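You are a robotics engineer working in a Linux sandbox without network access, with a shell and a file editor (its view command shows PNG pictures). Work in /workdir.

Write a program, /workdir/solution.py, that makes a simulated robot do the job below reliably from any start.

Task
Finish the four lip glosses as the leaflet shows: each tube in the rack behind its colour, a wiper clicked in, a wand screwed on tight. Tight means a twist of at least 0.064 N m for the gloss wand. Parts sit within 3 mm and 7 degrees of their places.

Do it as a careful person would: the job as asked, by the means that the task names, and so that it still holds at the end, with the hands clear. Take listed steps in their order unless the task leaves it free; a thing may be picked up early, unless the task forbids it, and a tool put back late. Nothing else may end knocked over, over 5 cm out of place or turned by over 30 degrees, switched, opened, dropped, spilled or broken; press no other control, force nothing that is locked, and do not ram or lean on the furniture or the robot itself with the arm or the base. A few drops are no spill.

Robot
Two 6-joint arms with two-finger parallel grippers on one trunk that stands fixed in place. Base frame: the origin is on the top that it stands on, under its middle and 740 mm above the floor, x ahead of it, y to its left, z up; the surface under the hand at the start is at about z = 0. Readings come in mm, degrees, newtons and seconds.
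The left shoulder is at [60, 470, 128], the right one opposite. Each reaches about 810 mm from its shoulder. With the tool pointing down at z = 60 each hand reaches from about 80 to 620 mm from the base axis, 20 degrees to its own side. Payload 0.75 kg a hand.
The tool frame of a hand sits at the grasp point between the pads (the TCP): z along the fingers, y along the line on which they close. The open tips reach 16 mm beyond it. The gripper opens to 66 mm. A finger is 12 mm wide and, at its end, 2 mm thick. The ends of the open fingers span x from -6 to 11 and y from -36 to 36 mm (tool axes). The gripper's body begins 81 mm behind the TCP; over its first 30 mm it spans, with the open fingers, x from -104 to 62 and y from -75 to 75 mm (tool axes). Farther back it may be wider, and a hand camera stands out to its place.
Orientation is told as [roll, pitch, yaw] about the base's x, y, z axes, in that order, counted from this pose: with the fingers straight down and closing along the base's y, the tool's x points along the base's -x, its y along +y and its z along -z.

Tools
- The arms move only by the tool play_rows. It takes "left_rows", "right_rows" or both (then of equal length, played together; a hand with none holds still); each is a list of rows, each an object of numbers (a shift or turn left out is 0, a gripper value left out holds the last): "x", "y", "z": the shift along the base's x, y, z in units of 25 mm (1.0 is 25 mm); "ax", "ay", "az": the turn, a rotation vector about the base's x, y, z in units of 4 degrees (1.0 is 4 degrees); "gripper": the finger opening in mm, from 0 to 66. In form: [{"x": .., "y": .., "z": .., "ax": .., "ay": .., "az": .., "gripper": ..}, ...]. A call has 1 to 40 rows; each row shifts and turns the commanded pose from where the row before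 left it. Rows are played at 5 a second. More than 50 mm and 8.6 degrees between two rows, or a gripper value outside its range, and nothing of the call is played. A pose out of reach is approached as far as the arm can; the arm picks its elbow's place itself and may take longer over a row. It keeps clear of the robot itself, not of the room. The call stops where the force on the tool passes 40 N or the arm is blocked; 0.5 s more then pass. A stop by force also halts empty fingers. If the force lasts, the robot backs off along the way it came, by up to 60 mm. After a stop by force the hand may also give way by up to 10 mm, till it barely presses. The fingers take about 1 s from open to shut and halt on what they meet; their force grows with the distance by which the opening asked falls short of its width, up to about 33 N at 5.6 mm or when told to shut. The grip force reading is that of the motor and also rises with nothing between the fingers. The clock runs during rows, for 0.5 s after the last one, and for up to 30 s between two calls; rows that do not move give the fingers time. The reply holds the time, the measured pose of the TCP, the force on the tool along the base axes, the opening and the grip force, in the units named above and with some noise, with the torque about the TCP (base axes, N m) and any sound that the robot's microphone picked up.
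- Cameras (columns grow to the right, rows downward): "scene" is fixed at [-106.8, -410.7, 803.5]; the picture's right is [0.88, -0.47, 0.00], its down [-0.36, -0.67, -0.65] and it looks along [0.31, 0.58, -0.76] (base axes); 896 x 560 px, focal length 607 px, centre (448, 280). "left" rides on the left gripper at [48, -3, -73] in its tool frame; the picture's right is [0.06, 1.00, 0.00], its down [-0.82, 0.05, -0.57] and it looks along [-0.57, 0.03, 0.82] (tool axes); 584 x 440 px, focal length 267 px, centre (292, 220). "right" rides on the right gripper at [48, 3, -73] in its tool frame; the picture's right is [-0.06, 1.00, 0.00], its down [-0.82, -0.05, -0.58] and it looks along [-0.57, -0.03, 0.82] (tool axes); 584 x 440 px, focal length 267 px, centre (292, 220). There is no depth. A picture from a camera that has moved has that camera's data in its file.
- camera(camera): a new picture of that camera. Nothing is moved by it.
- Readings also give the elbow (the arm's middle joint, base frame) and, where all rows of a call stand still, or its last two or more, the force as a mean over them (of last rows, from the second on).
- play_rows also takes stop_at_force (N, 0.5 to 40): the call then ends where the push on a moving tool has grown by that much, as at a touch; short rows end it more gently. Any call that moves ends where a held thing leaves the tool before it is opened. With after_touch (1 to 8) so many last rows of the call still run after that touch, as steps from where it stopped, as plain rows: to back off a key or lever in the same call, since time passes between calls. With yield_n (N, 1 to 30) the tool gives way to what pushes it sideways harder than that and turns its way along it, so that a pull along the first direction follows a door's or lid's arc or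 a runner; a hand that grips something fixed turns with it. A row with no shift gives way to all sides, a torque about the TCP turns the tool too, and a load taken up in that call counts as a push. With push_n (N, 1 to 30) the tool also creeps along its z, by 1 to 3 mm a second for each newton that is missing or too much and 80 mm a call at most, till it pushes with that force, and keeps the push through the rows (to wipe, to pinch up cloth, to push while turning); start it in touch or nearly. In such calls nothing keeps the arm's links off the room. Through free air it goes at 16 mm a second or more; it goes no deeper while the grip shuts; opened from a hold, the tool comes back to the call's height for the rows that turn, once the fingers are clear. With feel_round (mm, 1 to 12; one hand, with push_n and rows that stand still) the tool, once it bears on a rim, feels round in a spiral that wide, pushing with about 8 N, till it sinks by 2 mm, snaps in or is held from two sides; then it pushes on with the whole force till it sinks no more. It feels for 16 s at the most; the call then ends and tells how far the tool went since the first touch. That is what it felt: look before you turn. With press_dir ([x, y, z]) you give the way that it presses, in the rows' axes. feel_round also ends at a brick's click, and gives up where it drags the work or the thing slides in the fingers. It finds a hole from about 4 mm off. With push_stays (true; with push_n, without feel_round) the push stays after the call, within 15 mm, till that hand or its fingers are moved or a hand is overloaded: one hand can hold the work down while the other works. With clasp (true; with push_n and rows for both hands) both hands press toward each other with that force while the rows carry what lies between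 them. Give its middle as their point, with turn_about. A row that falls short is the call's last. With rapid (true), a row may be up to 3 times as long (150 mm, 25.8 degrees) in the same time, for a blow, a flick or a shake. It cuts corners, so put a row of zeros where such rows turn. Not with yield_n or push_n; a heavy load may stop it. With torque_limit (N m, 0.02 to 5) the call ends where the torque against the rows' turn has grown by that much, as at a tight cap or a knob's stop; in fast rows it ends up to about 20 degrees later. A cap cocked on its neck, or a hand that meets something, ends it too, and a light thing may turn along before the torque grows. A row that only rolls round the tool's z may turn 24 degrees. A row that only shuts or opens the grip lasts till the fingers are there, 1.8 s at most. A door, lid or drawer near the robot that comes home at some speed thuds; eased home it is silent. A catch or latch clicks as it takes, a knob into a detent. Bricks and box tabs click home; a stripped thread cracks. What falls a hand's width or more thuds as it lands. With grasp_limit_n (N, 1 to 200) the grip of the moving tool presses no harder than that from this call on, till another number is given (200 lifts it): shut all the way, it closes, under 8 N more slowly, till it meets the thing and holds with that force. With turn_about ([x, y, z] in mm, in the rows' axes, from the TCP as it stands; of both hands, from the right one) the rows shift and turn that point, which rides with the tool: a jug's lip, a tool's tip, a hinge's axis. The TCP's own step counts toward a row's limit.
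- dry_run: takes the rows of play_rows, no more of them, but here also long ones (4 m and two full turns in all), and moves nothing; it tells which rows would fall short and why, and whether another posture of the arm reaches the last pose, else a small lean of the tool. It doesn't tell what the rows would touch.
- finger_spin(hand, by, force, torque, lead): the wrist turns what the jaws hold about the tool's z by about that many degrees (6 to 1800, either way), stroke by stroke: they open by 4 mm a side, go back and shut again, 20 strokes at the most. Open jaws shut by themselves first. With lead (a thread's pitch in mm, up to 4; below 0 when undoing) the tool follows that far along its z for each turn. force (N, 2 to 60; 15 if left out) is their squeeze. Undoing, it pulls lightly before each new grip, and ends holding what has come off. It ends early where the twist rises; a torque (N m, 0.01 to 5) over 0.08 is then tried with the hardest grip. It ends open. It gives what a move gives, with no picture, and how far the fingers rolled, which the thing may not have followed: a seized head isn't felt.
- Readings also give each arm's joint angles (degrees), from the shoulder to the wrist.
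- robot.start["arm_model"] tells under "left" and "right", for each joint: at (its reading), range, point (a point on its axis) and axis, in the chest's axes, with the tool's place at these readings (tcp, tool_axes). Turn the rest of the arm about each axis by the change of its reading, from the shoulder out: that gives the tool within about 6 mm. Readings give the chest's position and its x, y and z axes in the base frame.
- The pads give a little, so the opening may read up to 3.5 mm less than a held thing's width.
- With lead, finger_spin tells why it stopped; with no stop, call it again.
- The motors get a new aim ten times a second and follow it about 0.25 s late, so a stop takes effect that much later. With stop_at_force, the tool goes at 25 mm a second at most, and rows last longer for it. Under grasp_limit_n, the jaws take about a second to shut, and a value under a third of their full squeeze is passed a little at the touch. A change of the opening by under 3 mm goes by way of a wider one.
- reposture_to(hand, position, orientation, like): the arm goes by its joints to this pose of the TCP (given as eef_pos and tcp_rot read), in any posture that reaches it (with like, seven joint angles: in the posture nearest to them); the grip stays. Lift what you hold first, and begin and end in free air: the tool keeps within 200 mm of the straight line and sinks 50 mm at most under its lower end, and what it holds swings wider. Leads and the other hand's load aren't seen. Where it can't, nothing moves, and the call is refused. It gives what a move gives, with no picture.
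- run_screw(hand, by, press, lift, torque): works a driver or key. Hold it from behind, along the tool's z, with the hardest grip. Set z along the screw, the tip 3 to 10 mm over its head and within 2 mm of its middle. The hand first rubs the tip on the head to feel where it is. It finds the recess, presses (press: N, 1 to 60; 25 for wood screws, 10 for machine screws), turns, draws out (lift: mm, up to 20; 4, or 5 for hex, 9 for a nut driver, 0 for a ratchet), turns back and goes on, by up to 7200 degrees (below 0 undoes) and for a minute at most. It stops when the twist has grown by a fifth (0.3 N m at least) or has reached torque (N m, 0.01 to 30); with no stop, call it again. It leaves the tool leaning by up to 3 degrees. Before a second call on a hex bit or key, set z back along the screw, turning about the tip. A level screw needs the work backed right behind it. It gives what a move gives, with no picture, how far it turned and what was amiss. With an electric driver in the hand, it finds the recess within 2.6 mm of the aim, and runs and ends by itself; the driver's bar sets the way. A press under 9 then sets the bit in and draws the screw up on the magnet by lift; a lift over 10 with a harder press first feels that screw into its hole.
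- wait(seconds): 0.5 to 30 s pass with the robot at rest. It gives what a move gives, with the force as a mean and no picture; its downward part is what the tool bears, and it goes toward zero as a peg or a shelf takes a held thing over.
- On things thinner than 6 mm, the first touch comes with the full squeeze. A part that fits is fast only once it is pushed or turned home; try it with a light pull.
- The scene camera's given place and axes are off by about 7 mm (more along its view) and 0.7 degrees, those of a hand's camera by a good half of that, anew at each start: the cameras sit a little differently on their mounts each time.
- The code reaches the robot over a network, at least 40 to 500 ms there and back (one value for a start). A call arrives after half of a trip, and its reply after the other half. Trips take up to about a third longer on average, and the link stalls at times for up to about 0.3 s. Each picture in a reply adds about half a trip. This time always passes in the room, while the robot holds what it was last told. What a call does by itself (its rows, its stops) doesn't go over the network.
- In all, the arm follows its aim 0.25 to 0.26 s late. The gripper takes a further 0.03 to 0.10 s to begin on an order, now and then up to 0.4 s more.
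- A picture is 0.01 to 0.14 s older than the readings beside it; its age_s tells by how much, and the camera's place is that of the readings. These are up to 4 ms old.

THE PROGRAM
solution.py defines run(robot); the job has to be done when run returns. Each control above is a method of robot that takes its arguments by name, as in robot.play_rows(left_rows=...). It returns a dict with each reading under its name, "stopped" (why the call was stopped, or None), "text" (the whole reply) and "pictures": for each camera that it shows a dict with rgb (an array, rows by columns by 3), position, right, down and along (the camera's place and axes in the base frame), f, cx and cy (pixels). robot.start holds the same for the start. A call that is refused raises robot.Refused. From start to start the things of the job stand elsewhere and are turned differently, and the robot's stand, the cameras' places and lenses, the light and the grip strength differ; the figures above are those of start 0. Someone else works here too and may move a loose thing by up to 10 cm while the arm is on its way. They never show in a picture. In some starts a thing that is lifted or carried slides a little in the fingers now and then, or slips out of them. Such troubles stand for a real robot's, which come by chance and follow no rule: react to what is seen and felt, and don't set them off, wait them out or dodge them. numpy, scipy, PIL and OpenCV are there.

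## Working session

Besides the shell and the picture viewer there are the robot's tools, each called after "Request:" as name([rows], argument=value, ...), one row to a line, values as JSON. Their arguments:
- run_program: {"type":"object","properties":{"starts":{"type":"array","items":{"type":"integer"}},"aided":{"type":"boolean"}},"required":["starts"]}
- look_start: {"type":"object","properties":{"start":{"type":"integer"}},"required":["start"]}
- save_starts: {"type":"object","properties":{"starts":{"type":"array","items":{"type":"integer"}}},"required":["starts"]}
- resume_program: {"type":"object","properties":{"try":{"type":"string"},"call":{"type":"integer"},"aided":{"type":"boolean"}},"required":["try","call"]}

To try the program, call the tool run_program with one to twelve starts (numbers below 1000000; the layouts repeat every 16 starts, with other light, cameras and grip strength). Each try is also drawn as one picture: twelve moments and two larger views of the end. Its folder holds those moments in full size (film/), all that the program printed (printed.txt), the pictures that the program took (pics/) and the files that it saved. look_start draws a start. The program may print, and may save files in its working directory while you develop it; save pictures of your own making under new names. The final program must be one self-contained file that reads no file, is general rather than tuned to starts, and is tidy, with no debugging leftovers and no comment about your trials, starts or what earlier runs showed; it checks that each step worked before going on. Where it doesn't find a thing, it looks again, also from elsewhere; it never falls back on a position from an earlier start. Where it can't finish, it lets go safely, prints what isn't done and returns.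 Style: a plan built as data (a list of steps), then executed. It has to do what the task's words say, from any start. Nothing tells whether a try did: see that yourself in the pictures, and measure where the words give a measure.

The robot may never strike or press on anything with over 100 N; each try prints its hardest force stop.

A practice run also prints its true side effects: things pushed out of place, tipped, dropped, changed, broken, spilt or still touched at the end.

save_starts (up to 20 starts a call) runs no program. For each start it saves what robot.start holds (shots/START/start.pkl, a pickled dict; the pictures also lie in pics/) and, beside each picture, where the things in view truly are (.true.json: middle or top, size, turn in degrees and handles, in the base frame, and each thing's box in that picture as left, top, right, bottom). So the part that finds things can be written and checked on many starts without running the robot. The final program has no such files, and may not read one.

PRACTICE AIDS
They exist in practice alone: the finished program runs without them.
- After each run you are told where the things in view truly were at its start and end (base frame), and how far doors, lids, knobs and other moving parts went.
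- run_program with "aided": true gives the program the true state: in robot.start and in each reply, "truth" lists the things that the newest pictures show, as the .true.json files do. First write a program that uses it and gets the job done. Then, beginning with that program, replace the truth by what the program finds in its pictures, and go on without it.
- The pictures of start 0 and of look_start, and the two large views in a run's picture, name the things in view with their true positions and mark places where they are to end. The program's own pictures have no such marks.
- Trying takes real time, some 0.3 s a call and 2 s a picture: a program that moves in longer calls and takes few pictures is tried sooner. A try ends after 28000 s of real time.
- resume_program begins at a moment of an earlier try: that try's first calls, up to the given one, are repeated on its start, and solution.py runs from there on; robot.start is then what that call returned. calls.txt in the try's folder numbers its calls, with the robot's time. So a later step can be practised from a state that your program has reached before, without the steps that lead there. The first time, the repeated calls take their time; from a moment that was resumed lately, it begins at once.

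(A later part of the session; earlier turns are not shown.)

```bash
cd /workdir; cat src/40_calibration.py src/45_things.py src/50_find.py
```

```text
# ---------------------------------------------------------------- calibration

class Calibration:
    """Learns each arm's joint offsets and camera mount from what the cameras see of things at rest.

    A sighting ties points of a body to pixels. A body keeps one placement (x, y, turn) for as long
    as nothing touches it and the sightings agree; the fingertips are points of the tool itself.
    """

    def __init__(self, arms):
        self.arms = arms
        self.postures = {arm: [] for arm in arms}
        self.rows = {arm: np.zeros((0, 10)) for arm in arms}
        self.placements = np.zeros((0, 3))
        self.resting = {}
        self.cost = 0.0

    def record(self, view, placement, points, pixels, normals, sigma):
        self.postures[view.arm].append(view.q)
        labels = np.tile([len(self.postures[view.arm]) - 1, placement, view.focal / sigma], (len(points), 1))
        rows = np.c_[labels, points, (pixels - view.middle) / view.focal, normals]
        self.rows[view.arm] = np.vstack([self.rows[view.arm], rows])

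    def see_fingers(self, views):
        """Sight the fingers' straight edges in the mean of some pictures: they tell how the camera sits."""
        view = copy.copy(views[-1])
        view.rgb = np.mean([each.rgb for each in views], 0)
        shape = [(finger(view.width, side, 22), dark) for side in (1, -1)]
        points, normals = map(np.vstack, zip(*(view.outline(view.tool.outer(solid)) for solid, _ in shape)))
        shifts = box(*[np.arange(-14, 14.1, 1.5)] * 2, np.arange(-18, 18.1, 3)) @ view.tool.axes.T
        pixels = view.pixels(points + shifts[:, None])
        inside, outside = (np.minimum(light(view.sample(pixels + step * normals)), 90) for step in (-3, 3))
        guess = view.tool.shifted(shifts[(outside - inside).sum(1).argmax()])
        pose, score = fit([view], shape, guess, [6, 6, 6, 0.4, 0.4, 0.4], (6, 4, 3, 2), fingers=False)
        points, pixels, normals, _, _ = view.trace(shape, pose, 2, fingers=False)
        good = (points[:, 2] > -5) & (norm(view.pixels(pose.outer(points)) - pixels) < 0.8)
        if score < 0.55:
            raise Trouble(f"the {view.arm.name} camera does not show its fingers clearly")
        self.record(view, -1, points[good], pixels[good], normals[good], 0.6)
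        self.solve()

    def see(self, view, body, pose, points, pixels, sigma=0.3):
        """Sight points of a body. It gets a new placement unless they agree with the one it has."""
        points, pixels = np.repeat(points, 2, 0), np.repeat(pixels, 2, 0)
        normals = np.tile(np.eye(2), (len(points) // 2, 1))
        before = [arm.errors for arm in self.arms], self.placements, self.rows[view.arm], self.cost
        if body in self.resting:
            self.record(view, self.resting[body], points, pixels, normals, sigma)
            if self.solve() < before[3] + 20 + 2.5 * len(points):
                return self.pose_of(body)
            errors, self.placements, self.rows[view.arm], _ = before
            for arm, old in zip(self.arms, errors):
                arm.errors = old
        self.record(view, self.place(body, pose), points, pixels, normals, sigma)
        self.solve()
        return self.pose_of(body)

    def see_outline(self, views, thing, screens):
        """Sight a thing's outline in all pictures that show it well."""
        placement = self.place(thing.kind, thing.pose)
        for view in views:
            view.aim()
            pose, score = fit([view], thing.kind.shape, thing.pose, [4, 4, 3, 0.7, 0.7, 1], (8, 5, 3, 2), screens)
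            points, pixels, normals, _, count = view.trace(thing.kind.shape, pose, 2, screens)
            good = np.flatnonzero(norm(view.pixels(pose.outer(points)) - pixels) < 1)[::2]
            if score > 0.6 and count > 30 and norm(view.camera.place - pose.place) < 520:
                self.record(view, placement, points[good], pixels[good], normals[good], 1.0)
        self.solve()

    def place(self, body, pose):
        self.resting[body] = len(self.placements)
        self.placements = np.vstack([self.placements, [*pose.place[:2], heading(pose.axes[:, 0])]])
        return self.resting[body]

    def pose_of(self, body):
        x, y, angle = self.placements[self.resting[body]]
        return Pose([x, y, 0], about_z(angle))

    def touched(self):
        self.resting = {}

    def misses(self, arm, errors, placements):
        rows = self.rows[arm]
        posture, placement = rows[:, :2].astype(int).T
        weight, points, slopes, normals = rows[:, 2], rows[:, 3:6], rows[:, 6:8], rows[:, 8:]
        x, y, angle = np.vstack([placements, np.zeros(3)])[placement].T
        flat = (points[:, 0] + 1j * points[:, 1]) * np.exp(1j * np.radians(angle))
        place, axes = arm.tool_at(np.array(self.postures[arm]), errors)
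        outer = np.c_[flat.real + x, flat.imag + y, points[:, 2]] - place[posture]
        seen = arm.mount(errors).inner(np.where(placement[:, None] < 0, points, (outer[:, None] @ axes[posture])[:, 0]))
        return ((seen[:, :2] / seen[:, 2:] - slopes) * normals).sum(1) * weight

    def solve(self):
        """Gauss-Newton over both arms' errors and all placements. Gives the cost that is left."""
        count = len(SPREAD)
        first = count * len(self.arms)
        for _ in range(10):
            prior = np.r_[np.tile(SPREAD, len(self.arms)) ** -2.0, np.full(self.placements.size, 1e-6)]
            offsets = np.r_[np.concatenate([arm.errors for arm in self.arms]), np.zeros(self.placements.size)]
            matrix, pull, self.cost = np.diag(prior), -prior * offsets, prior @ offsets ** 2
            for i, arm in enumerate(self.arms):
                if not len(self.rows[arm]):
                    continue
                misses = self.misses(arm, arm.errors, self.placements)
                slopes = np.zeros((len(misses), len(prior)))
                for j, step in enumerate(np.eye(count) * 1e-3):
                    slopes[:, i * count + j] = (self.misses(arm, arm.errors + step, self.placements) - misses) * 1e3
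                placement = self.rows[arm][:, 1].astype(int)
                resting = np.flatnonzero(placement >= 0)
                for j, step in enumerate(np.eye(3) * 1e-3):
                    slope = (self.misses(arm, arm.errors, self.placements + step) - misses) * 1e3
                    slopes[resting, first + 3 * placement[resting] + j] = slope[resting]
                softness = np.sqrt(1 + misses ** 2 / 4)
                matrix, pull = matrix + slopes.T / softness @ slopes, pull - slopes.T / softness @ misses
                self.cost += 8 * (softness - 1).sum()
            step = np.linalg.solve(matrix, pull)
            for i, arm in enumerate(self.arms):
                arm.errors = arm.errors + step[i * count:(i + 1) * count]
            self.placements = self.placements + step[first:].reshape(-1, 3)
            if step @ pull < 0.05:
                break
        return self.cost
# ---------------------------------------------------------------- the things of the job

COLOURS = {"pink": (1, 0.68, 0.84), "orange": (1, 0.6, 0.33), "red": (1, 0.25, 0.3), "purple": (0.83, 0.43, 1)}
TUBE_HUES = {"pink": -19, "orange": 12, "red": -1, "purple": -77}
WORK_RADIUS = 580.0
RACK_TOP = 27.0
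RACK_BODY = (-103.7, 103.7), (-30.75, 30.75), (0, RACK_TOP)
DOTS = box((-78, -26, 26, 78), (-18.2,), (RACK_TOP,))
DOT = ring(7.8, 0)
POCKETS = DOTS + [0, 27, 0]
NESTS, PEGS, HOLES = (box((-81, -27, 27, 81), (y,), (z,)) for y, z in ((45, 64), (-55, 27), (-20, 91)))
APPLICATOR = np.vstack([ring(*each) for each in ((2, -67), (2.4, -71), (2.1, -74.5), (1.4, -76.6), (0.6, -78))])
TRAY_FLOOR = block((-120, 120), (-120, 120), (-30, 5))
TRAY_SHAPE = [(box((-120, 120), (-120, 120), (0, 7)), not_green)]


class Kind:
    """What a kind of thing looks like and what room it takes. A part's origin is the middle of its top."""

    def __init__(self, name, shape, blocks, **facts):
        self.name, self.shape, self.blocks = name, shape, blocks
        self.__dict__.update(facts)


class Thing:
    def __init__(self, kind, pose, colour=None):
        self.kind, self.pose, self.colour = kind, pose, colour
        self.stray = False      # not simply in a slot of its tray
        self.fast = False       # clicked in or screwed tight

    def blocks(self):
        return placed(self.kind.blocks, self.pose)

    def heart(self):
        return self.pose.outer([0, 0, -self.kind.heart])

    def tip(self):
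        return self.pose.outer([0, 0, -self.kind.length])

    def landmarks(self):
        """Points that a good picture of a part shows."""
        return self.pose.outer(ring(self.kind.width / 3, *np.linspace(0, -0.5 * self.kind.length, 3))[::8])

    def balls(self):
        """Balls (x, y, z, radius) that stand for a part's bulk."""
        balls = []
        for middle, half, _ in self.blocks():
            radius = min(half)
            sides = [np.linspace(-spare, spare, int(2 * spare / max(radius, 3)) + 2) for spare in half - radius]
            points = np.unique(box(*sides), axis=0)
            points = points[norm(points[:, :2]) < half[0] - radius + 0.5]
            balls.append(np.c_[middle.outer(points), np.full(len(points), radius)])
        return np.vstack(balls)

    def gaps(self, solids):
        """How far each of a part's balls stays from the solids."""
        balls = self.balls()
        return solids.distance(balls[:, :3]) - balls[:, 3]


RACK = Kind("rack", [(solid, any_colour) for solid in [*DOTS[:, None] + DOT, box(*RACK_BODY)]], [block(*RACK_BODY)])
TUBE_TRAY = Kind("tube tray", TRAY_SHAPE,
                 [TRAY_FLOOR, block((-104, 104), (28, 62), (0, 11.7)), block((-100, 100), (-62, -48), (0, 14.7))]
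                 + [rod(2.5, (14, 22), x, y) for x, y, _ in PEGS])
WAND_TRAY = Kind("wand tray", TRAY_SHAPE,
                 [TRAY_FLOOR, block((-108, 108), (-37, -3), (50, 55))]
                 + [block((x - 2, x + 2), (-37, -3), (0, 50)) for x in (-106, 106)])
LEAFLET = Kind("leaflet", [], placed([block((-5, 60), (-215, 215), (0, 295))], Pose([0, 0, 0], turn([0, 24, 0]))))

# heart: depth of the piece that stands out in pictures; core: points that show its colour;
# sure: share of its outline that a true match shows; lying: tilts at which it is laid down, and its top's heights;
# depths: where the pads can take it; pad: which point of them does; squeeze: in N; spins: the grasps round its axis;
# top: its height in the rack; entry: the depths by which it is let into its seat; capture: how far off it goes in;
# beyond: by how much its seat looks farther from the camera than it is.
TUBE = Kind("tube",
            [(ring(8, 0), light), (ring(5.35, 0), dark), (box((-8.3, 8.3), (-8.3, 8.3), (-17.5, -55)), vivid)],
            [block((-11, 11), (-11, 11), (-59, -12)), rod(8, (-12, 0))],
            length=59, width=22, heart=36, core=ring(3, -24, -32, -40, -48)[::8], sure=0.4, lying={90: 11},
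            depths=(23, 40), pad=(3, 0, 11), squeeze=200, spins=range(0, 360, 90),
            top=64, entry=(4, 11, 18, 23), capture=1.4, beyond=0.6)
WIPER = Kind("wiper",
             [(ring(7.47, 0, -3), any_colour), (np.vstack([ring(5.65, -3, -9.5), ring(4.3, -12)]), any_colour),
              (ring(5.5, 0), dark)],
             [rod(7.4, (-3, 0)), rod(5, (-12, -3))],
             length=12, width=14.8, heart=4, core=ring(3, -2, -5, -8)[::4], sure=0.55, lying={76: 8, 105: 9.5},
             depths=(1.5, 7), pad=(3.5, 0, 13.2), squeeze=18, spins=range(0, 360, 15),
             top=68.5, entry=(3, 5.5, 8), capture=1.5, beyond=-0.6)
WAND = Kind("wand",
            [(solid, any_colour) for solid in (ring(11.15, -1.3, -36), ring(1.6, -37, -67), APPLICATOR)],
            [rod(11.3, (-36, 0)), rod(2, (-78, -36))],
            length=78, width=22.6, heart=18, core=ring(3, -6, -14, -22, -30)[::8], sure=0.55, lying={90: 11.3},
            depths=(19, 10, 30, 48, 60), pad=(3, 0, 11), squeeze=200, spins=range(0, 360, 15),
            top=96, entry=(5, 14, 30, 44, 51), capture=2.2, beyond=0.3)
STEM = 3.6
NECK = [(ring(8, 0, -11), light)]
SLOTS = {TUBE: (TUBE_TRAY, NESTS), WIPER: (TUBE_TRAY, PEGS), WAND: (WAND_TRAY, HOLES)}
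# ---------------------------------------------------------------- finding things

CELL = 4.0
GRID = box(np.arange(20, 620, CELL), np.arange(-600, 600, CELL), (0,)).reshape(150, 300, 3)


def dot_colour(view, middle):
    """The name of the colour that a picture shows round a point, or None."""
    rgb = np.median(view.sample(view.pixels(middle + DOT / 2)), 0)
    gaps = norm(np.array(list(COLOURS.values())) - rgb / (rgb.max() + 1e-6))
    return list(COLOURS)[gaps.argmin()] if gaps.min() < 0.3 and share(vivid, rgb) > 0.085 else None


def find_dots(view):
    """The coloured dots that a picture shows on the level of the rack's top: colour and pixel of each."""
    image, dots = share(vivid, cv2.GaussianBlur(view.rgb, (0, 0), 0.8)), []
    masks = [(image > level).astype(np.uint8) for level in (0.22, 0.14, 0.09)]      # bright light bleaches them
    contours = [each for mask in masks for each in cv2.findContours(mask, cv2.RETR_LIST, cv2.CHAIN_APPROX_NONE)[0]]
    for contour in contours:
        pixels = contour[:, 0].astype(float)
        if len(pixels) < 14 or any(norm(pixel - pixels.mean(0)) < 8 for _, pixel in dots):
            continue
        points = view.hit(pixels, RACK_TOP)
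        radii = norm(points - points.mean(0))
        if not 5.5 < radii.mean() < 11 or radii.std() > 0.16 * radii.mean():
            continue
        if norm(points.mean(0)) > WORK_RADIUS or view.shows(pixels, 1).mean() < 0.85:
            continue
        pose, score = fit([view], [(DOT, any_colour)], Pose(points.mean(0)), [2, 2, 15, 0, 0, 0], (3, 2))
        if score > 0.55 and dot_colour(view, pose.place):
            dots.append((dot_colour(view, pose.place), view.pixels(pose.place)))
    return dots


def lay_flat(model, points):
    """The pose on the table that takes the model's points to these, and the worst gap that is left."""
    a, b = ((each - each.mean(0))[:, :2] @ [1, 1j] for each in (model, points))
    axes = about_z(np.degrees(np.angle(np.vdot(a, b))))
    pose = Pose(at_height(points.mean(0) - axes @ model.mean(0), 0), axes)
    return pose, norm(pose.outer(model) - points).max()


def find_rack(view, order=None):
    """The rack's pose, its colours in order, and the dots that it was found by. None if it is not seen.

    Until the order is known, all four dots must show, and the pockets' side is told by the rack's body.
    """
    dots = find_dots(view)
    for count in (4, 3, 2) if order else (4,):
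        best = None
        for chosen in itertools.combinations(dots, count):
            names, pixels = [name for name, _ in chosen], np.array([pixel for _, pixel in chosen])
            if len(set(names)) < count:
                continue
            points = view.hit(pixels, RACK_TOP)
            along = np.argsort(norm(points - points[norm(points - points[0]).argmax()]))
            for colours in [order] if order else [[names[i] for i in way] for way in (along, along[::-1])]:
                model = DOTS[[colours.index(name) for name in names]]
                pose, gap = lay_flat(model, points)
                body = view.pixels(pose.outer(box(np.linspace(-100, 100, 21), (-28, 0, 26), (RACK_TOP,))))
                bare = share(green, view.sample(body))[view.shows(body)] > 0.05
                if gap < 3 + 0.07 * np.ptp(model[:, 0]) and len(bare) and bare.mean() < 0.4:
                    if best is None or bare.mean() + gap / 50 < best[0]:
                        best = bare.mean() + gap / 50, pose, colours, model, pixels
        if best:
            return best[1:]
    return None


def marks(view, kind):
    """How much each pixel looks like a thing of this kind."""
    rgb = view.rgb
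    if kind is WIPER:
        rims = cv2.morphologyEx(rgb.min(-1), cv2.MORPH_TOPHAT, np.ones((9, 9)))
        return np.clip((rims - 20) / 20, 0, 2.5)
    if kind is TUBE:
        return np.clip(share(vivid, rgb) * 12 - 2, 0, 1)
    if kind is WAND:
        return np.clip(share(copper, rgb) * 12 - 1.6, 0, 1)
    if kind is LEAFLET:
        return 1.0 * (light(rgb) > 115) * (np.abs(share(green, rgb)) < 0.045) - (share(green, rgb) > 0.06)
    return np.clip(share(not_green, rgb) / 0.06, -1, 1)


def level_maps(views, kind, levels, known=(), ground=None):
    """How much each cell of the grid looks like a thing of this kind, at each level, by all pictures.

    What the known blocks cover in a picture is left out, and so is all that lies off the ground's cells.
    """
    total, count = 0.0, 0.7
    for view in views:
        free = np.pad(1 - view.hidden[7:-7, 7:-7], 7).astype(np.float32)
        for middle, half, _ in known:
            free *= 1 - view.silhouette(middle.outer(box(*np.outer(half + 1.5, [-1, 1]))))
        if ground is not None:
            pixels = np.indices(free.shape[::-1]).T
            free *= view.sample((view.hit(pixels, 0) - GRID[0, 0])[..., 1::-1] / CELL, ground)
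        image = cv2.GaussianBlur(np.dstack([marks(view, kind).astype(np.float32) * free, free]), (0, 0), 3)
        steep = unit(GRID - view.camera.place)[..., 2] < -0.5
        seen = view.sample(np.array([view.pixels(GRID + [0, 0, z]) for z in levels]), image)
        total, count = total + steep * seen[..., 0], count + steep * seen[..., 1]
    return total / count


def find_patch(evidence, half, headings):
    """The pose of the rectangle whose rim best parts the evidence from its lack, and how well it does."""
    around = box(*[np.arange(-60, 61) * CELL] * 2, (0,)).reshape(121, 121, 3)
    best = (None, -np.inf)
    for angle in headings:
        beyond = (np.abs(around @ about_z(angle))[..., :2] - half).max(-1)
        kernel = np.clip(-beyond / CELL, -1, 1) * (np.abs(beyond) < 24)
        agreement = cv2.filter2D(evidence, -1, kernel / np.abs(kernel).sum(), borderType=cv2.BORDER_CONSTANT)
        if agreement.max() > best[1]:
            best = Pose(GRID.reshape(-1, 3)[agreement.argmax()], about_z(angle)), agreement.max()
    return best


def find_leaflet(views):
    """The leaflet's pose: the middle of its foot, with x pointing the way that it leans."""
    pose, score = find_patch(level_maps(views, LEAFLET, [2])[0], (40, 210), np.arange(-30, 31, 1.5))
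    if score < 0.3:
        raise Trouble("the leaflet is not in the pictures")
    return pose @ Pose([-40, 0, 0])


def find_trays(views):
    """The poses of the two trays, but for quarter turns."""
    evidence, poses = level_maps(views, TUBE_TRAY, [5])[0], []
    for _ in range(2):
        pose, score = find_patch(evidence, (120, 120), range(0, 90, 3))
        if score < 0.45:
            raise Trouble("a tray is not in the pictures")
        evidence[np.abs(pose.inner(GRID)).max(-1) < 120] = -0.5
        poses.append(fit(best_views(views, pose.place), TRAY_SHAPE, pose, [6, 6, 0, 0, 0, 3], (8, 5, 3))[0])
    return poses


def find_bare_spots(views):
    """Points round which the mat is bare."""
    evidence = cv2.blur(level_maps(views, TUBE_TRAY, [0])[0], (21, 21))
    return GRID[::10, ::10][evidence[::10, ::10] < -0.5]


def best_views(views, point, count=5):
    """The pictures that show a point largest."""
    showing = [view for view in views if view.shows(view.pixels(point + ring(8, 0)), 5).mean() > 0.8]
    return sorted(showing, key=lambda view: norm(view.camera.place - point))[:count]


def find_blobs(views, kind, known):
    """Points over the mat or a tray at which many pictures show something like this kind of part."""
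    ground = cv2.medianBlur((np.abs(level_maps(views, TUBE_TRAY, [3])[0]) > 0.5).astype(np.uint8), 3)
    ground = cv2.morphologyEx(ground, cv2.MORPH_CLOSE, np.ones((21, 21)))
    levels = np.arange(8, 98, 6) if kind is not WIPER else np.r_[7:38:5, 57:73:5]
    votes = level_maps(views, kind, levels, known, ground) * ground
    points = GRID + np.multiply.outer(levels, UP)[:, None, None]
    points, votes = points[votes > 0.2], votes[votes > 0.2]
    free = (Solids(known).distance(points) > 1) & (norm(points) < WORK_RADIUS)
    points, votes, found = points[free], votes[free], []
    while len(points) and len(found) < 6:
        gaps = norm(points - points[votes.argmax()])
        found.append(np.average(points[gaps < 16], 0, np.maximum(votes[gaps < 16] - 0.8 * votes.max(), 0)))
        points, votes = points[gaps > 24], votes[gaps > 24]
    return found


def inner_colours(views, part):
    return np.vstack([view.sample(view.pixels(part.pose.outer(part.kind.core))) for view in views])


def tint_agrees(views, part):
    """How well the colours within a part's outline suit its kind, from 0 to 1."""
    rgb = inner_colours(views, part)
    if part.kind is WIPER:
        suits = np.abs(share(green, rgb)) < 0.045
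    else:
        suits = (share(vivid if part.kind is TUBE else copper, rgb) > 0.14) | (rgb.min(-1) > 190)
    return min(1, 1.6 * suits.mean())


def tube_hue(views, tube):
    rgb = inner_colours(views, tube)
    r, g, b = np.median(rgb[share(vivid, rgb) >= np.percentile(share(vivid, rgb), 60)], 0)
    return np.degrees(np.arctan2(0.87 * (g - b), r - (g + b) / 2))


def near_guesses(pose, slack):
    return [pose.shifted(shift) for shift in box(*[(-slack, 0, slack)] * 2, (0,))]


def match(views, kind, guesses, spread, screens, reaches=(8, 5, 3, 2)):
    """Fit a part from each of some guesses. Gives the best, and how well its edges agree."""
    if not views:
        return Thing(kind, guesses[0]), 0.0
    pose, score = max((fit(views, kind.shape, guess, spread, reaches, screens) for guess in guesses), key=by_score)
    return Thing(kind, pose), score


def recognise(views, kind, guess, spread, screens, reaches):
    """Fit a part that may not be there at all: its colour has to agree as well."""
    part, score = match(views, kind, [guess], spread, screens, reaches)
    return part, score and score * tint_agrees(views, part)


def match_slot(views, kind, pose, screens):
    return recognise(best_views(views, pose.place), kind, pose, [2.5, 2.5, 1, 0, 0, 0], screens, (6, 4, 2))


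def tilted_axes(tilt):
    return [about_z(angle) @ turn([0, tilt, 0]) for angle in range(0, 360, 30)]


def match_stray(views, kind, heart, screens, floors):
    """Fit a part of which only the place is known, standing or lying any way, as long as something bears it."""
    views = best_views(views, heart)
    attitudes = tilted_axes(min(kind.lying)) + [about_z(angle) for angle in ((0, 30, 60) if kind is TUBE else (0,))]
    spread = [4, 4, 4, 12, 12, 12 if kind is TUBE else 0]

    def attempt(guess, count, reaches):
        part, score = recognise(views[:count], kind, guess, spread, screens, reaches)
        if kind is TUBE:      # only its neck tells one end from the other
            score *= 0.8 + 0.5 * fit(views[:count], NECK, part.pose, [1, 1, 1, 0, 0, 0], (3, 2), screens)[1]
        gaps, radii = part.gaps(screens), part.balls()[:, 3]
        floating, sunk = gaps.min() - 3, -min(*gaps[radii == radii[0]], *part.gaps(floors)) - 2.5
        score /= 1 + (max(floating, 0) / 8) ** 2 + (max(sunk, 0) / 5) ** 2
        return part, score * (0.85 if part.pose.axis[2] < -0.5 else 1)

    def roughly(point):
        """The likeliest poses of a part whose heart is about there."""
        guesses = [Pose(point + kind.heart * axes[:, 2], axes) for axes in attitudes + [FINGERS_DOWN]]
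        return [part.pose for part, _ in sorted((attempt(guess, 4, (7, 4)) for guess in guesses), key=by_score)[-5:]]

    def shaken(part):
        """Poses round a fit, which may have caught on the wrong edges: slid, swung, or found anew."""
        middle = Pose(part.heart())
        slides = [np.eye(3)[i] * size * step for i, size in enumerate((kind.width, kind.width, kind.length / 2))
                  for step in (-0.36, -0.17, 0.17, 0.36)]
        return ([part.pose @ Pose(slide) for slide in slides] + roughly(middle.place)
                + [middle.spun(angle) @ middle.inverse() @ part.pose for angle in (-10, -4, 4, 10, 180)])

    guesses, best = roughly(heart), (None, -1)
    while (found := max((attempt(guess, 5, (5, 3, 2)) for guess in guesses), key=by_score))[1] > best[1] + 0.01:
        best, guesses = found, shaken(found[0]) if found[1] > 0.1 else [found[0].pose]
    best[0].pose = best[0].pose.shifted(UP * max(0, -best[0].gaps(floors).min()))
    return best
```

```bash
cd /workdir; cat src/60_room.py src/70_bench.py
```

```text
# ---------------------------------------------------------------- room for the hands

CLEAR = 112.0      # between jobs, a hand and its load stay above this height
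TABLE = block((-400, 1200), (-900, 900), (-100, 0))
TRUNK = [rod(28, (0, 600)), rod(55, (0, 50))]
TRUNK += [rod(radius, (0, top), 60, y) for radius, top in ((110, 25), (65, 110)) for y in (-470, 470)]
HAND_BODY = [((-45, 20), (-72, 72), (-78, -50)), ((-100, 58), (-71, 71), (-136, -85)),
             ((30, 68), (-20, 20), (-96, -66))]
SWERVES = [(30, 0, 0), (60, 30, 0), (20, 0, 50), (30, 80, 0), (40, 50, 90), (110, 80, 0), (60, 160, 0),
           (110, -40, 0), (90, 120, 120)]      # upward, toward the shoulder, away from the trunk


def hand_balls(width, load=None):
    """Balls (x, y, z, radius) in the tool's axes that cover the hand and its load."""
    balls = [load.balls()] if load else []
    for back, side in itertools.product((0, 4, 8, 13, 19, 26, 34, 43, 54, 66), (1, -1)):
        corners = finger(width, side, back)[4:]
        points = np.vstack([corners, (corners[0::2] + corners[1::2]) / 2])
        balls.append(np.c_[points, np.full(6, 0.3 + 0.04 * back)])
    for spans in HAND_BODY:
        points = box(*(np.linspace(low, high, int((high - low) / 26) + 2) for low, high in spans))
        points = points[np.any((points == np.min(spans, 1)) | (points == np.max(spans, 1)), 1)]
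        balls.append(np.c_[points, np.full(len(points), 8)])
    return np.vstack(balls)


def clearance(arm, q, balls, solids):
    """How far the hand and the forearm stay from the solids, for each of a stack of postures."""
    place, axes = arm.tool_at(q, arm.errors)
    points = place[..., None, :] + balls[:, :3] @ np.swapaxes(axes, -1, -2)
    elbow, _, wrist, flange = np.moveaxis(arm.chain.forward(q)[2][..., 2:, :], -2, 0)
    limb = np.stack([(wrist + flange) / 2] + [wrist + part * (elbow - wrist) for part in (0, 0.2, 0.4)], -2)
    gaps = np.minimum((solids.distance(points) - balls[:, 3]).min(-1), solids.distance(limb).min(-1) - 45)
    return np.nan_to_num(gaps, nan=-np.inf)


def strain(arm, q):
    """How awkward each posture is: twisted, stretched or near a joint's end. Infinite if it is out of range."""
    margins = np.nan_to_num(np.minimum(q - arm.chain.limits[:, 0], arm.chain.limits[:, 1] - q)).clip(0)
    cost = np.abs(q[..., 3]) / 70 + np.abs(q[..., 5]) / 300 + 3 * np.exp(-margins / 7).sum(-1)
    return np.where(arm.chain.allows(q), cost + 8 * np.exp((STRETCHED - q[..., 2]) / 16), np.inf)


def raised(pose, balls, height=CLEAR):
    """The tool's pose straight above this one at which all of the balls clear the height."""
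    return pose.shifted(UP * max(0, height - (pose.outer(balls[:, :3])[:, 2] - balls[:, 3]).min()))


def rise(arm, least=0.0, step=30.0):
    """Take a hand straight up until it and its load are clear, as far as the arm reaches."""
    goal = raised(arm.pose().shifted(UP * least), hand_balls(arm.width, arm.load))
    path = arm.line(arm.q, goal, step)
    path = path[path[:, 2] > STRETCHED - 2]
    if len(path) and goal.place[2] > arm.pose().place[2] + 8:
        arm.follow(path)


def way_across(arm, end, balls, solids):
    """A path to a posture that keeps the balls off the solids: the plain one, or else one that bends aside."""
    middle = (arm.q + end) / 2
    inward, outward = (unit(way * [1, 1, 0]) for way in (arm.shoulder - arm.pose(middle).place, arm.pose(end).place))
    shifts = [UP * up + inward * back + outward * out for up, back, out in SWERVES]
    routes = [[arm.joints_for(arm.pose(q).shifted(shift)) for q in postures]
              for postures in ([middle], [arm.q, end]) for shift in shifts]
    rated = []
    for vias in [[]] + [vias for vias in routes if arm.chain.allows(np.array(vias)).all()]:
        path = np.vstack([arm.sweep(a, b) for a, b in zip([arm.q, *vias], [*vias, end])])
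        gaps = clearance(arm, path, balls, solids)
        rated.append((path, gaps.min() - min(14, gaps[0] - 2, gaps[-1] - 2)))
        if rated[-1][1] >= 0:
            break
    path, spare = max(rated, key=by_score)
    if spare < -8:
        raise NoWay(f"the {arm.name} hand has no free way to {arm.pose(end).place.round()}")
    return path


def glide(arm, goal, point, step):
    """Work a point of the tool toward its goal in straight steps, each of which makes up for the last."""
    for left in range(int(norm(arm.miss(goal, point)[:3]) / step), -1, -1):
        way = goal.place - arm.pose().place
        arm.go(goal.shifted(-UP * way[2] * left / (left + 1)), step / 2)
    arm.settle(goal, point)


def in_sight(arm, tools, points, width, solids):
    """What share of the points the camera has in plain sight, from each of a stack of tool poses."""
    mount = arm.mount()
    local = (points - tools.place[:, None]) @ tools.axes
    seen, rays = mount.inner(local), local - mount.place
    shown = np.all(np.abs(seen[..., :2]) < seen[..., 2:] * [1.0, 0.75], -1)
    at_tips = mount.place + rays * (16 - mount.place[2]) / np.maximum(rays[..., 2:], 1)
    shown &= (at_tips[..., 0] > 11) | (np.abs(at_tips[..., 1]) < width / 2 - 2)
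    if arm.load:
        shown &= ~Solids(arm.load.blocks()).hide(mount.place, local)
    eyes = tools.place + tools.axes @ mount.place
    return (shown & ~solids.hide(eyes[:, None], points + 0 * eyes[:, None])).mean(-1)


def poses_around(arm, point, height):
    """Tool poses on a level from which the camera looks at a point, from all sides."""
    poses = []
    for facing, lean in itertools.product(range(0, 360, 30), (-20, -5, 10, 25)):
        axes = hand_axes(facing, lean)
        eye, ray = axes @ arm.mount().place, axes @ turn([0, -12, 0]) @ UP
        poses.append(Pose(point + ray * (height + eye[2] - point[2]) / ray[2] - eye, axes))
    return poses


def poses_beside(pose, step):
    """Tool poses that are shifted by some steps from this one, on the level."""
    across, steps = about_z(heading(pose.axes[:, 1])), np.arange(-3, 4) * step
    return [pose.shifted(across @ shift) for shift in box(steps, steps, (0,))]


def waypoints(shifts, step):
    """Points along the way through some shifts, no farther apart than the step."""
    legs = [np.linspace(a, b, int(norm(b - a) / step) + 2)[1:] for a, b in zip(shifts, shifts[1:])]
    return np.vstack([shifts[0], *legs])


def ways_out(part, solids):
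    """The ways by which a part is drawn clear of what lies over it, before it is lifted: cost and shifts of each."""
    balls = part.balls()

    def rated(shifts):
        path = waypoints(shifts + [shifts[-1] + 76 * UP], 2.5)
        gaps = (solids.distance(balls[:, :3] + path[:, None]) - balls[:, 3]).min(-1)
        scrape, tightness = max(min(gaps[0], 0) - gaps.min(), 0), max(7 - gaps[-24:].min(), 0)
        return 12 * scrape + tightness + norm(shifts[-1]) / 30, shifts

    ways = [rated([0 * UP])]
    if ways[0][0] > 1 and abs(part.pose.axis[2]) < 0.85:
        for angle in heading(part.pose.axis) + np.arange(0, 360, 45):
            draws = [[0 * UP, 9 * UP, about_z(angle) @ [draw, 0, 9]] for draw in range(12, 90, 12)]
            ways.append(min(map(rated, draws), key=by_cost))
    least = min(map(by_cost, ways))
    return [(cost - least, shifts) for cost, shifts in sorted(ways, key=by_cost) if cost < least + 6]


def hold_of(kind, lean, depth, roll=0):
    """A part's pose in the tool's axes when the fingers take it at this lean to its axis, so far below its top."""
    axes = hand_axes(0, lean) @ about_z(roll)
    return Pose(-depth * UP - axes @ kind.pad, axes).inverse()


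def girth(kind, hold):
    """How thick a part is between the pads: a wand that lies awkwardly is taken by its stem."""
    return STEM if kind is WAND and hold.inner(kind.pad)[2] < -42 else kind.width


def spans(width, load):
    """Whether fingers that are shut to this width can have the load between them."""
    return girth(load.kind, load.pose) - 6 < width < load.kind.width + 2.5


def crowding(gaps):
    """The cost of leaving no more than these gaps. A graze is dear, and more than that is ruled out."""
    return np.select([gaps > 0, gaps > -2.5], [18 / (np.abs(gaps) + 1.5), 12 + 8 * gaps * (gaps - 1)], np.inf)


def best_spin(arm, part, hold, shifts, opening, solids):
    """Of the ways to turn a grasp round a part's axis, the cost and the spin of the best.

    The open hand must be free where it holds the part, along the shifts, and from there straight up.
    """
    tools = {spin: part.pose.spun(spin) @ hold.inverse() for spin in part.kind.spins}
    tools, best = {spin: tool for spin, tool in tools.items() if tool.axis[2] < -0.2}, (np.inf, None)
    if not tools:
        return best
    balls, carried = hand_balls(opening), hand_balls(opening, Thing(part.kind, hold))
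    shifts = waypoints(shifts + [shifts[-1] + 41 * UP], 7)
    ways = [[*map(tool.shifted, shifts), raised(tool.shifted(shifts[-1]), carried)] for tool in tools.values()]
    q = arm.joints_for(stack(sum(ways, []))).reshape(len(ways), -1, 6)
    costs = strain(arm, q)
    costs = (costs[:, 0] + costs.max(1)) / 2 + np.where(np.ptp(q, axis=1).max(1) < 70, 0, np.inf)
    costs += bool(arm.load) * np.nan_to_num(np.abs(q[:, 0, 5] - arm.q[5])) / 300      # no swinging round for little
    bounds = costs + crowding(clearance(arm, q[:, 0], balls, solids))
    for i in np.argsort(bounds):
        if bounds[i] < best[0]:
            cost = costs[i] + crowding(clearance(arm, q[i], balls, solids).min())
            best = min(best, (cost, list(tools)[i]), key=by_cost)
    return best
# ---------------------------------------------------------------- the bench

PARK = (240, 440, 280)
SURVEY = [(260, 370, -90), (340, 320, -90), (360, 170, 45), (300, 170, 90), (250, 60, 0), (280, 120, -90),
          (260, 270, 0), (180, 270, -90)]      # the left hand's x, y and facing; the right one mirrors them


class Bench:
    """What stands where, as the hands' cameras have seen it, and how the hands get about."""

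    def __init__(self, robot):
        self.arms = [Arm(robot, "left"), Arm(robot, "right")]
        self.calibration = Calibration(self.arms)
        self.parked = set()
        self.known = False      # whether what follows can be trusted
        self.order = None       # the colours of the rack's dots
        self.fixtures = {}      # by kind: rack, trays, leaflet
        self.loose = []         # parts that are still to be used
        self.mounted = {}       # by kind and colour: parts in the rack
        self.bare = None        # free spots of the mat
        self.fumbles = collections.Counter()      # by arm and hold: how often that grasp has failed
        self.presses = collections.Counter()      # by colour: how often its wiper was pressed home
        self.turned = collections.Counter()       # by colour: how far its wand has been screwed

    def parts(self):
        return [*self.loose, *self.mounted.values()]

    def blocks(self, *without):
        things = [*self.fixtures.values(), *self.parts()]
        return [each for thing in things if thing not in without for each in thing.blocks()]

    def solids(self, *without):
        return Solids([TABLE, *TRUNK, *self.blocks(*without)])

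    def slots(self, kind):
        tray, slots = SLOTS[kind]
        return [self.fixtures[tray].pose @ Pose(slot) for slot in slots]

    def seat(self, kind, colour):
        """A part as it will stand in the rack: a tube in its pocket, a wiper or a wand on that tube."""
        pocket = POCKETS[self.order.index(colour)]
        return Thing(kind, self.fixtures[RACK].pose @ Pose(at_height(pocket, kind.top)), colour)

    def seats(self, kind):
        """The poses in the rack that wait for such a part: it is the next to go into their column."""
        below = list(SLOTS).index(kind)
        return [self.seat(kind, colour).pose for colour in COLOURS if len(self.column(colour)) == below]

    def column(self, colour):
        return [part for part in self.mounted.values() if part.colour == colour]

    def dots(self):
        return self.fixtures[RACK].pose.outer(DOTS)

    def rack_moved(self, before):
        return norm(self.dots() - before.outer(DOTS)).max() > 12

    def set_rack(self, pose):
        rack = self.fixtures.setdefault(RACK, Thing(RACK, pose))
        for part in self.mounted.values():
            part.pose = pose @ rack.pose.inverse() @ part.pose
        rack.pose = pose

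    # ------------------------------------------------------------ getting about

    def travel(self, arm, goal, width=None):
        """Take a hand to the goal, with the other one parked."""
        for other in self.arms:
            if other is not arm:
                self.park(other)
        self.parked.discard(arm)
        self.move(arm, goal, None if arm.load else width)

    def park(self, arm):
        if arm not in self.parked:
            self.move(arm, Pose(np.multiply(PARK, [1, arm.side, 1]), hand_axes(0)), OPEN)
            self.parked.add(arm)

    def move(self, arm, goal, width):
        """Go straight to a goal that is near and free to reach; else up, across and down."""
        balls, solids = hand_balls(max(arm.width, width or 0), arm.load), self.solids()
        path = arm.line(arm.q, goal, 20)
        short = len(path) < 12 and arm.chain.allows(path).all() and np.abs(path - arm.q).max() < 70
        if not short or clearance(arm, path, balls, solids).min() < 8:
            rise(arm)
            heights = np.linspace(raised(goal, balls).place[2] - goal.place[2], 0, 9)
            above = arm.joints_for(stack([goal.shifted(UP * height) for height in heights]))
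            above = above[above[:, 2] > STRETCHED - 2]
            if not len(above):
                raise NoWay(f"the {arm.name} arm does not reach {goal.place.round()}")
            path = way_across(arm, above[0], balls, solids)
            if heights[0] > 1:
                path = np.vstack([path, above[0], above[0], arm.line(above[0], goal, 20)])
        arm.follow(path, width)

    def vantage(self, arm, poses, points, width, bias, without=(), earlier=()):
        """Of these tool poses, the free one that shows the points best and is least like the earlier views."""
        tools = stack(poses)
        q = arm.joints_for(tools)
        costs = strain(arm, q) / 2 + bias + 8 * (1 - in_sight(arm, tools, points, width, self.solids(*without)))
        rays = unit(tools.place + tools.axes @ arm.mount().place - points.mean(0))
        for view in earlier:
            apart = norm(rays - unit(view.camera.place - points.mean(0)))
            costs += np.nan_to_num(4 * np.exp(-apart / 0.35) + 2 * np.exp(-np.abs(q[:, 5] - view.q[5]) / 50))
        balls, solids = hand_balls(width, arm.load), self.solids()
        order = np.argsort(costs)[:np.isfinite(costs).sum()]
        return next((poses[i] for i in order if clearance(arm, q[i], balls, solids) > 8), None)

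    def look_round(self, arm, points, count, height=CLEAR + 22):
        """Pictures of some points from different sides."""
        views, poses = [], poses_around(arm, points.mean(0), height)
        if LEAFLET not in self.fixtures:
            poses = [pose for pose in poses if pose.place[0] < 400]
        while poses and len(views) < count:
            detour = np.nan_to_num(np.abs(arm.joints_for(stack(poses)) - arm.q).max(1)) / 200
            best = self.vantage(arm, poses, points, OPEN, detour, earlier=views)
            if not best:
                break
            poses.remove(best)
            with contextlib.suppress(NoWay):
                self.travel(arm, best, OPEN)
                views.append(arm.look())
        return views

    def look_from_near(self, arm, pose, points, step, without=()):
        """A picture of some points, from the tool's pose or from as little beside it as shows them."""
        poses, width = poses_beside(pose, step), arm.width if arm.load else OPEN
        best = self.vantage(arm, poses, points, width, norm(stack(poses).place - pose.place) / 60, without)
        if not best:
            raise Trouble(f"the {arm.name} camera has no free view of {points.mean(0).round()}")
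        self.travel(arm, best, width)
        return arm.look()

    # ------------------------------------------------------------ finding everything

    def survey(self, shift):
        """Look over the whole bench with both hands, and find all that the job still needs."""
        self.calibration.touched()
        views = []
        for arm in self.arms:
            for x, y, facing in SURVEY:
                pose = Pose([x + shift, arm.side * (y + shift), 270], hand_axes(arm.side * facing, -25))
                self.travel(arm, pose, OPEN)
                views.append(arm.look())
            if not len(self.calibration.rows[arm]):
                self.calibration.see_fingers(views[-len(SURVEY):])
        self.survey_rack(views)
        self.survey_trays(views)
        self.fixtures[LEAFLET] = Thing(LEAFLET, find_leaflet(views))
        self.bare = find_bare_spots(views)
        doubted = [part for part in self.parts() if part.stray]
        self.loose, self.mounted = [], {key: part for key, part in self.mounted.items() if not part.stray}
        for kind in SLOTS:
            self.survey_slots(views, kind, doubted)
        for kind in (TUBE, WAND, WIPER):
            self.survey_strays(views, kind, doubted)
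        self.name_colours(views)
        self.known = True

    def survey_rack(self, views):
        """Find the rack and calibrate by its dots. The first time, add pictures from close by for that."""
        for view in views:
            view.aim()
        if not self.order:
            orders = [found[1] for found in map(find_rack, views) if found]
            if not orders:
                raise Trouble("no picture shows the rack with its four colours")
            self.order = max(orders, key=orders.count)
        if not sum(map(self.sight_rack, views)):
            raise Trouble("no picture shows the rack")
        for arm in self.arms[::-1] if LEAFLET not in self.fixtures else []:
            for view in self.look_round(arm, self.dots(), 4, height=190):
                self.sight_rack(view)
                views.append(view)

    def sight_rack(self, view):
        view.aim()
        pose, _, points, pixels = find_rack(view, self.order) or [None] * 4
        seen = bool(pose) and (len(points) == 4 or fit([view], RACK.shape, pose, [3, 3, 8, 1, 1, 1.5])[1] > 0.5)
        if seen:
            self.set_rack(self.calibration.see(view, RACK, pose, points, pixels))
        return seen

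    def survey_trays(self, views):
        """Find the trays, tell which is which and how each is turned, and calibrate by their rims."""
        def likeness(tray, pose):
            if tray in self.fixtures:
                return -norm(self.fixtures[tray].pose.change_to(pose))
            return sum(match_slot(views, kind, pose @ Pose(slot), None)[1] ** 2
                       for kind, (holder, slots) in SLOTS.items() if holder is tray for slot in slots)

        def best_turn(tray, pose):
            turns = [pose.spun(angle) for angle in range(0, 360, 90)]
            return max(((Thing(tray, each), likeness(tray, each)) for each in turns), key=by_score)

        for view in views:
            view.aim()
        pairs = [(best_turn(TUBE_TRAY, first), best_turn(WAND_TRAY, second))
                 for first, second in itertools.permutations(find_trays(views))]
        trays = [tray for tray, _ in max(pairs, key=lambda pair: sum(map(by_score, pair)))]
        for tray in trays:
            self.calibration.see_outline(views, tray, Solids(self.fixtures[RACK].blocks() + trays[1].blocks()[1:]))
        self.set_rack(self.calibration.pose_of(RACK))
        for tray in trays:
            self.fixtures[tray.kind] = Thing(tray.kind, self.calibration.pose_of(tray.kind))
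        for view in views:
            view.aim()

    def lacks(self, part, others=()):
        """Whether the job still needs such a part, and none is known at its place."""
        known = self.parts()
        if sum(each.kind is part.kind for each in known) == len(COLOURS):
            return False
        return all(norm(part.heart() - each.heart()) > 0.8 * part.kind.width for each in [*known, *others])

    def survey_slots(self, views, kind, doubted):
        found = [match_slot(views, kind, slot, self.solids()) for slot in self.slots(kind)]
        for part, score in sorted(found, key=by_score, reverse=True):
            if score > kind.sure - 0.1 and self.lacks(part, doubted):
                self.loose.append(part)

    def survey_strays(self, views, kind, doubted):
        """Find the parts that are not plainly in their slots: where they were last, off the rack, then on it."""
        for part in doubted:
            if part.kind is kind and self.lacks(part):
                views += self.examine(kind, part.heart())
        tried = []
        for bearers in ([], [self.fixtures[RACK]]):
            if sum(part.kind is kind for part in self.parts()) < len(COLOURS):
                found = [self.match_stray(views, kind, point) for point in self.blobs(views, kind, bearers)]
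                found += [match_slot(views, kind, seat, self.solids()) for seat in self.seats(kind) if bearers]
                for part, score in sorted(found, key=by_score, reverse=True):
                    if score > 0.6 * kind.sure and self.lacks(part, tried):
                        tried.append(part)
                        views += self.examine(kind, part.heart())

    def blobs(self, views, kind, bearers=()):
        """Points that look like such a part and are none that is known: on the mat, the trays or the bearers."""
        trays = self.fixtures[TUBE_TRAY], self.fixtures[WAND_TRAY]
        return find_blobs(views, kind, TRUNK + self.blocks(*trays, *bearers) + trays[1].blocks()[1:])

    def match_stray(self, views, kind, point):
        floors = [self.fixtures[bearer].blocks()[0] for bearer in (TUBE_TRAY, WAND_TRAY, RACK)]
        return match_stray(views, kind, point, self.solids(), Solids([TABLE, *TRUNK, *floors]))

    def examine(self, kind, point):
        """Look from close by for a part that seems to be at this point, and enter it if so. Gives the pictures."""
        arm = min(self.arms, key=lambda each: norm(point - each.shoulder))
        views = self.look_round(arm, point + ring(kind.width / 2, 0)[::8], 3)
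        found = [match_slot(views, kind, berth, self.solids())
                 for berth in self.slots(kind) + self.seats(kind) if norm(Thing(kind, berth).heart() - point) < 20]
        found = [(part, 1.1 * score) for part, score in found] + [self.match_stray(views, kind, point)]
        if views and max(map(by_score, found)) < kind.sure:
            nearby = [blob for blob in self.blobs(views, kind, [self.fixtures[RACK]]) if norm(blob - point) < 50]
            found += [self.match_stray(views, kind, blob) for blob in nearby[:2]]
        part, score = max(found, key=by_score)
        rival = self.match_stray(views, WAND, part.heart())[1] if kind is TUBE else 0
        if score > max(kind.sure, rival) and self.lacks(part):
            part.stray = True
            self.loose.append(part)
        return views

    def name_colours(self, views):
        tubes = [part for part in self.loose if part.kind is TUBE]
        hues = [tube_hue(best_views(views, tube.heart()), tube) for tube in tubes]
        wanted = [colour for colour in COLOURS if (TUBE, colour) not in self.mounted]
        best = min(itertools.permutations(wanted, len(tubes)),
                   key=lambda colours: sum(wrap(hue - TUBE_HUES[colour]) ** 2 for hue, colour in zip(hues, colours)))
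        for tube, colour in zip(tubes, best):
            tube.colour = colour
```

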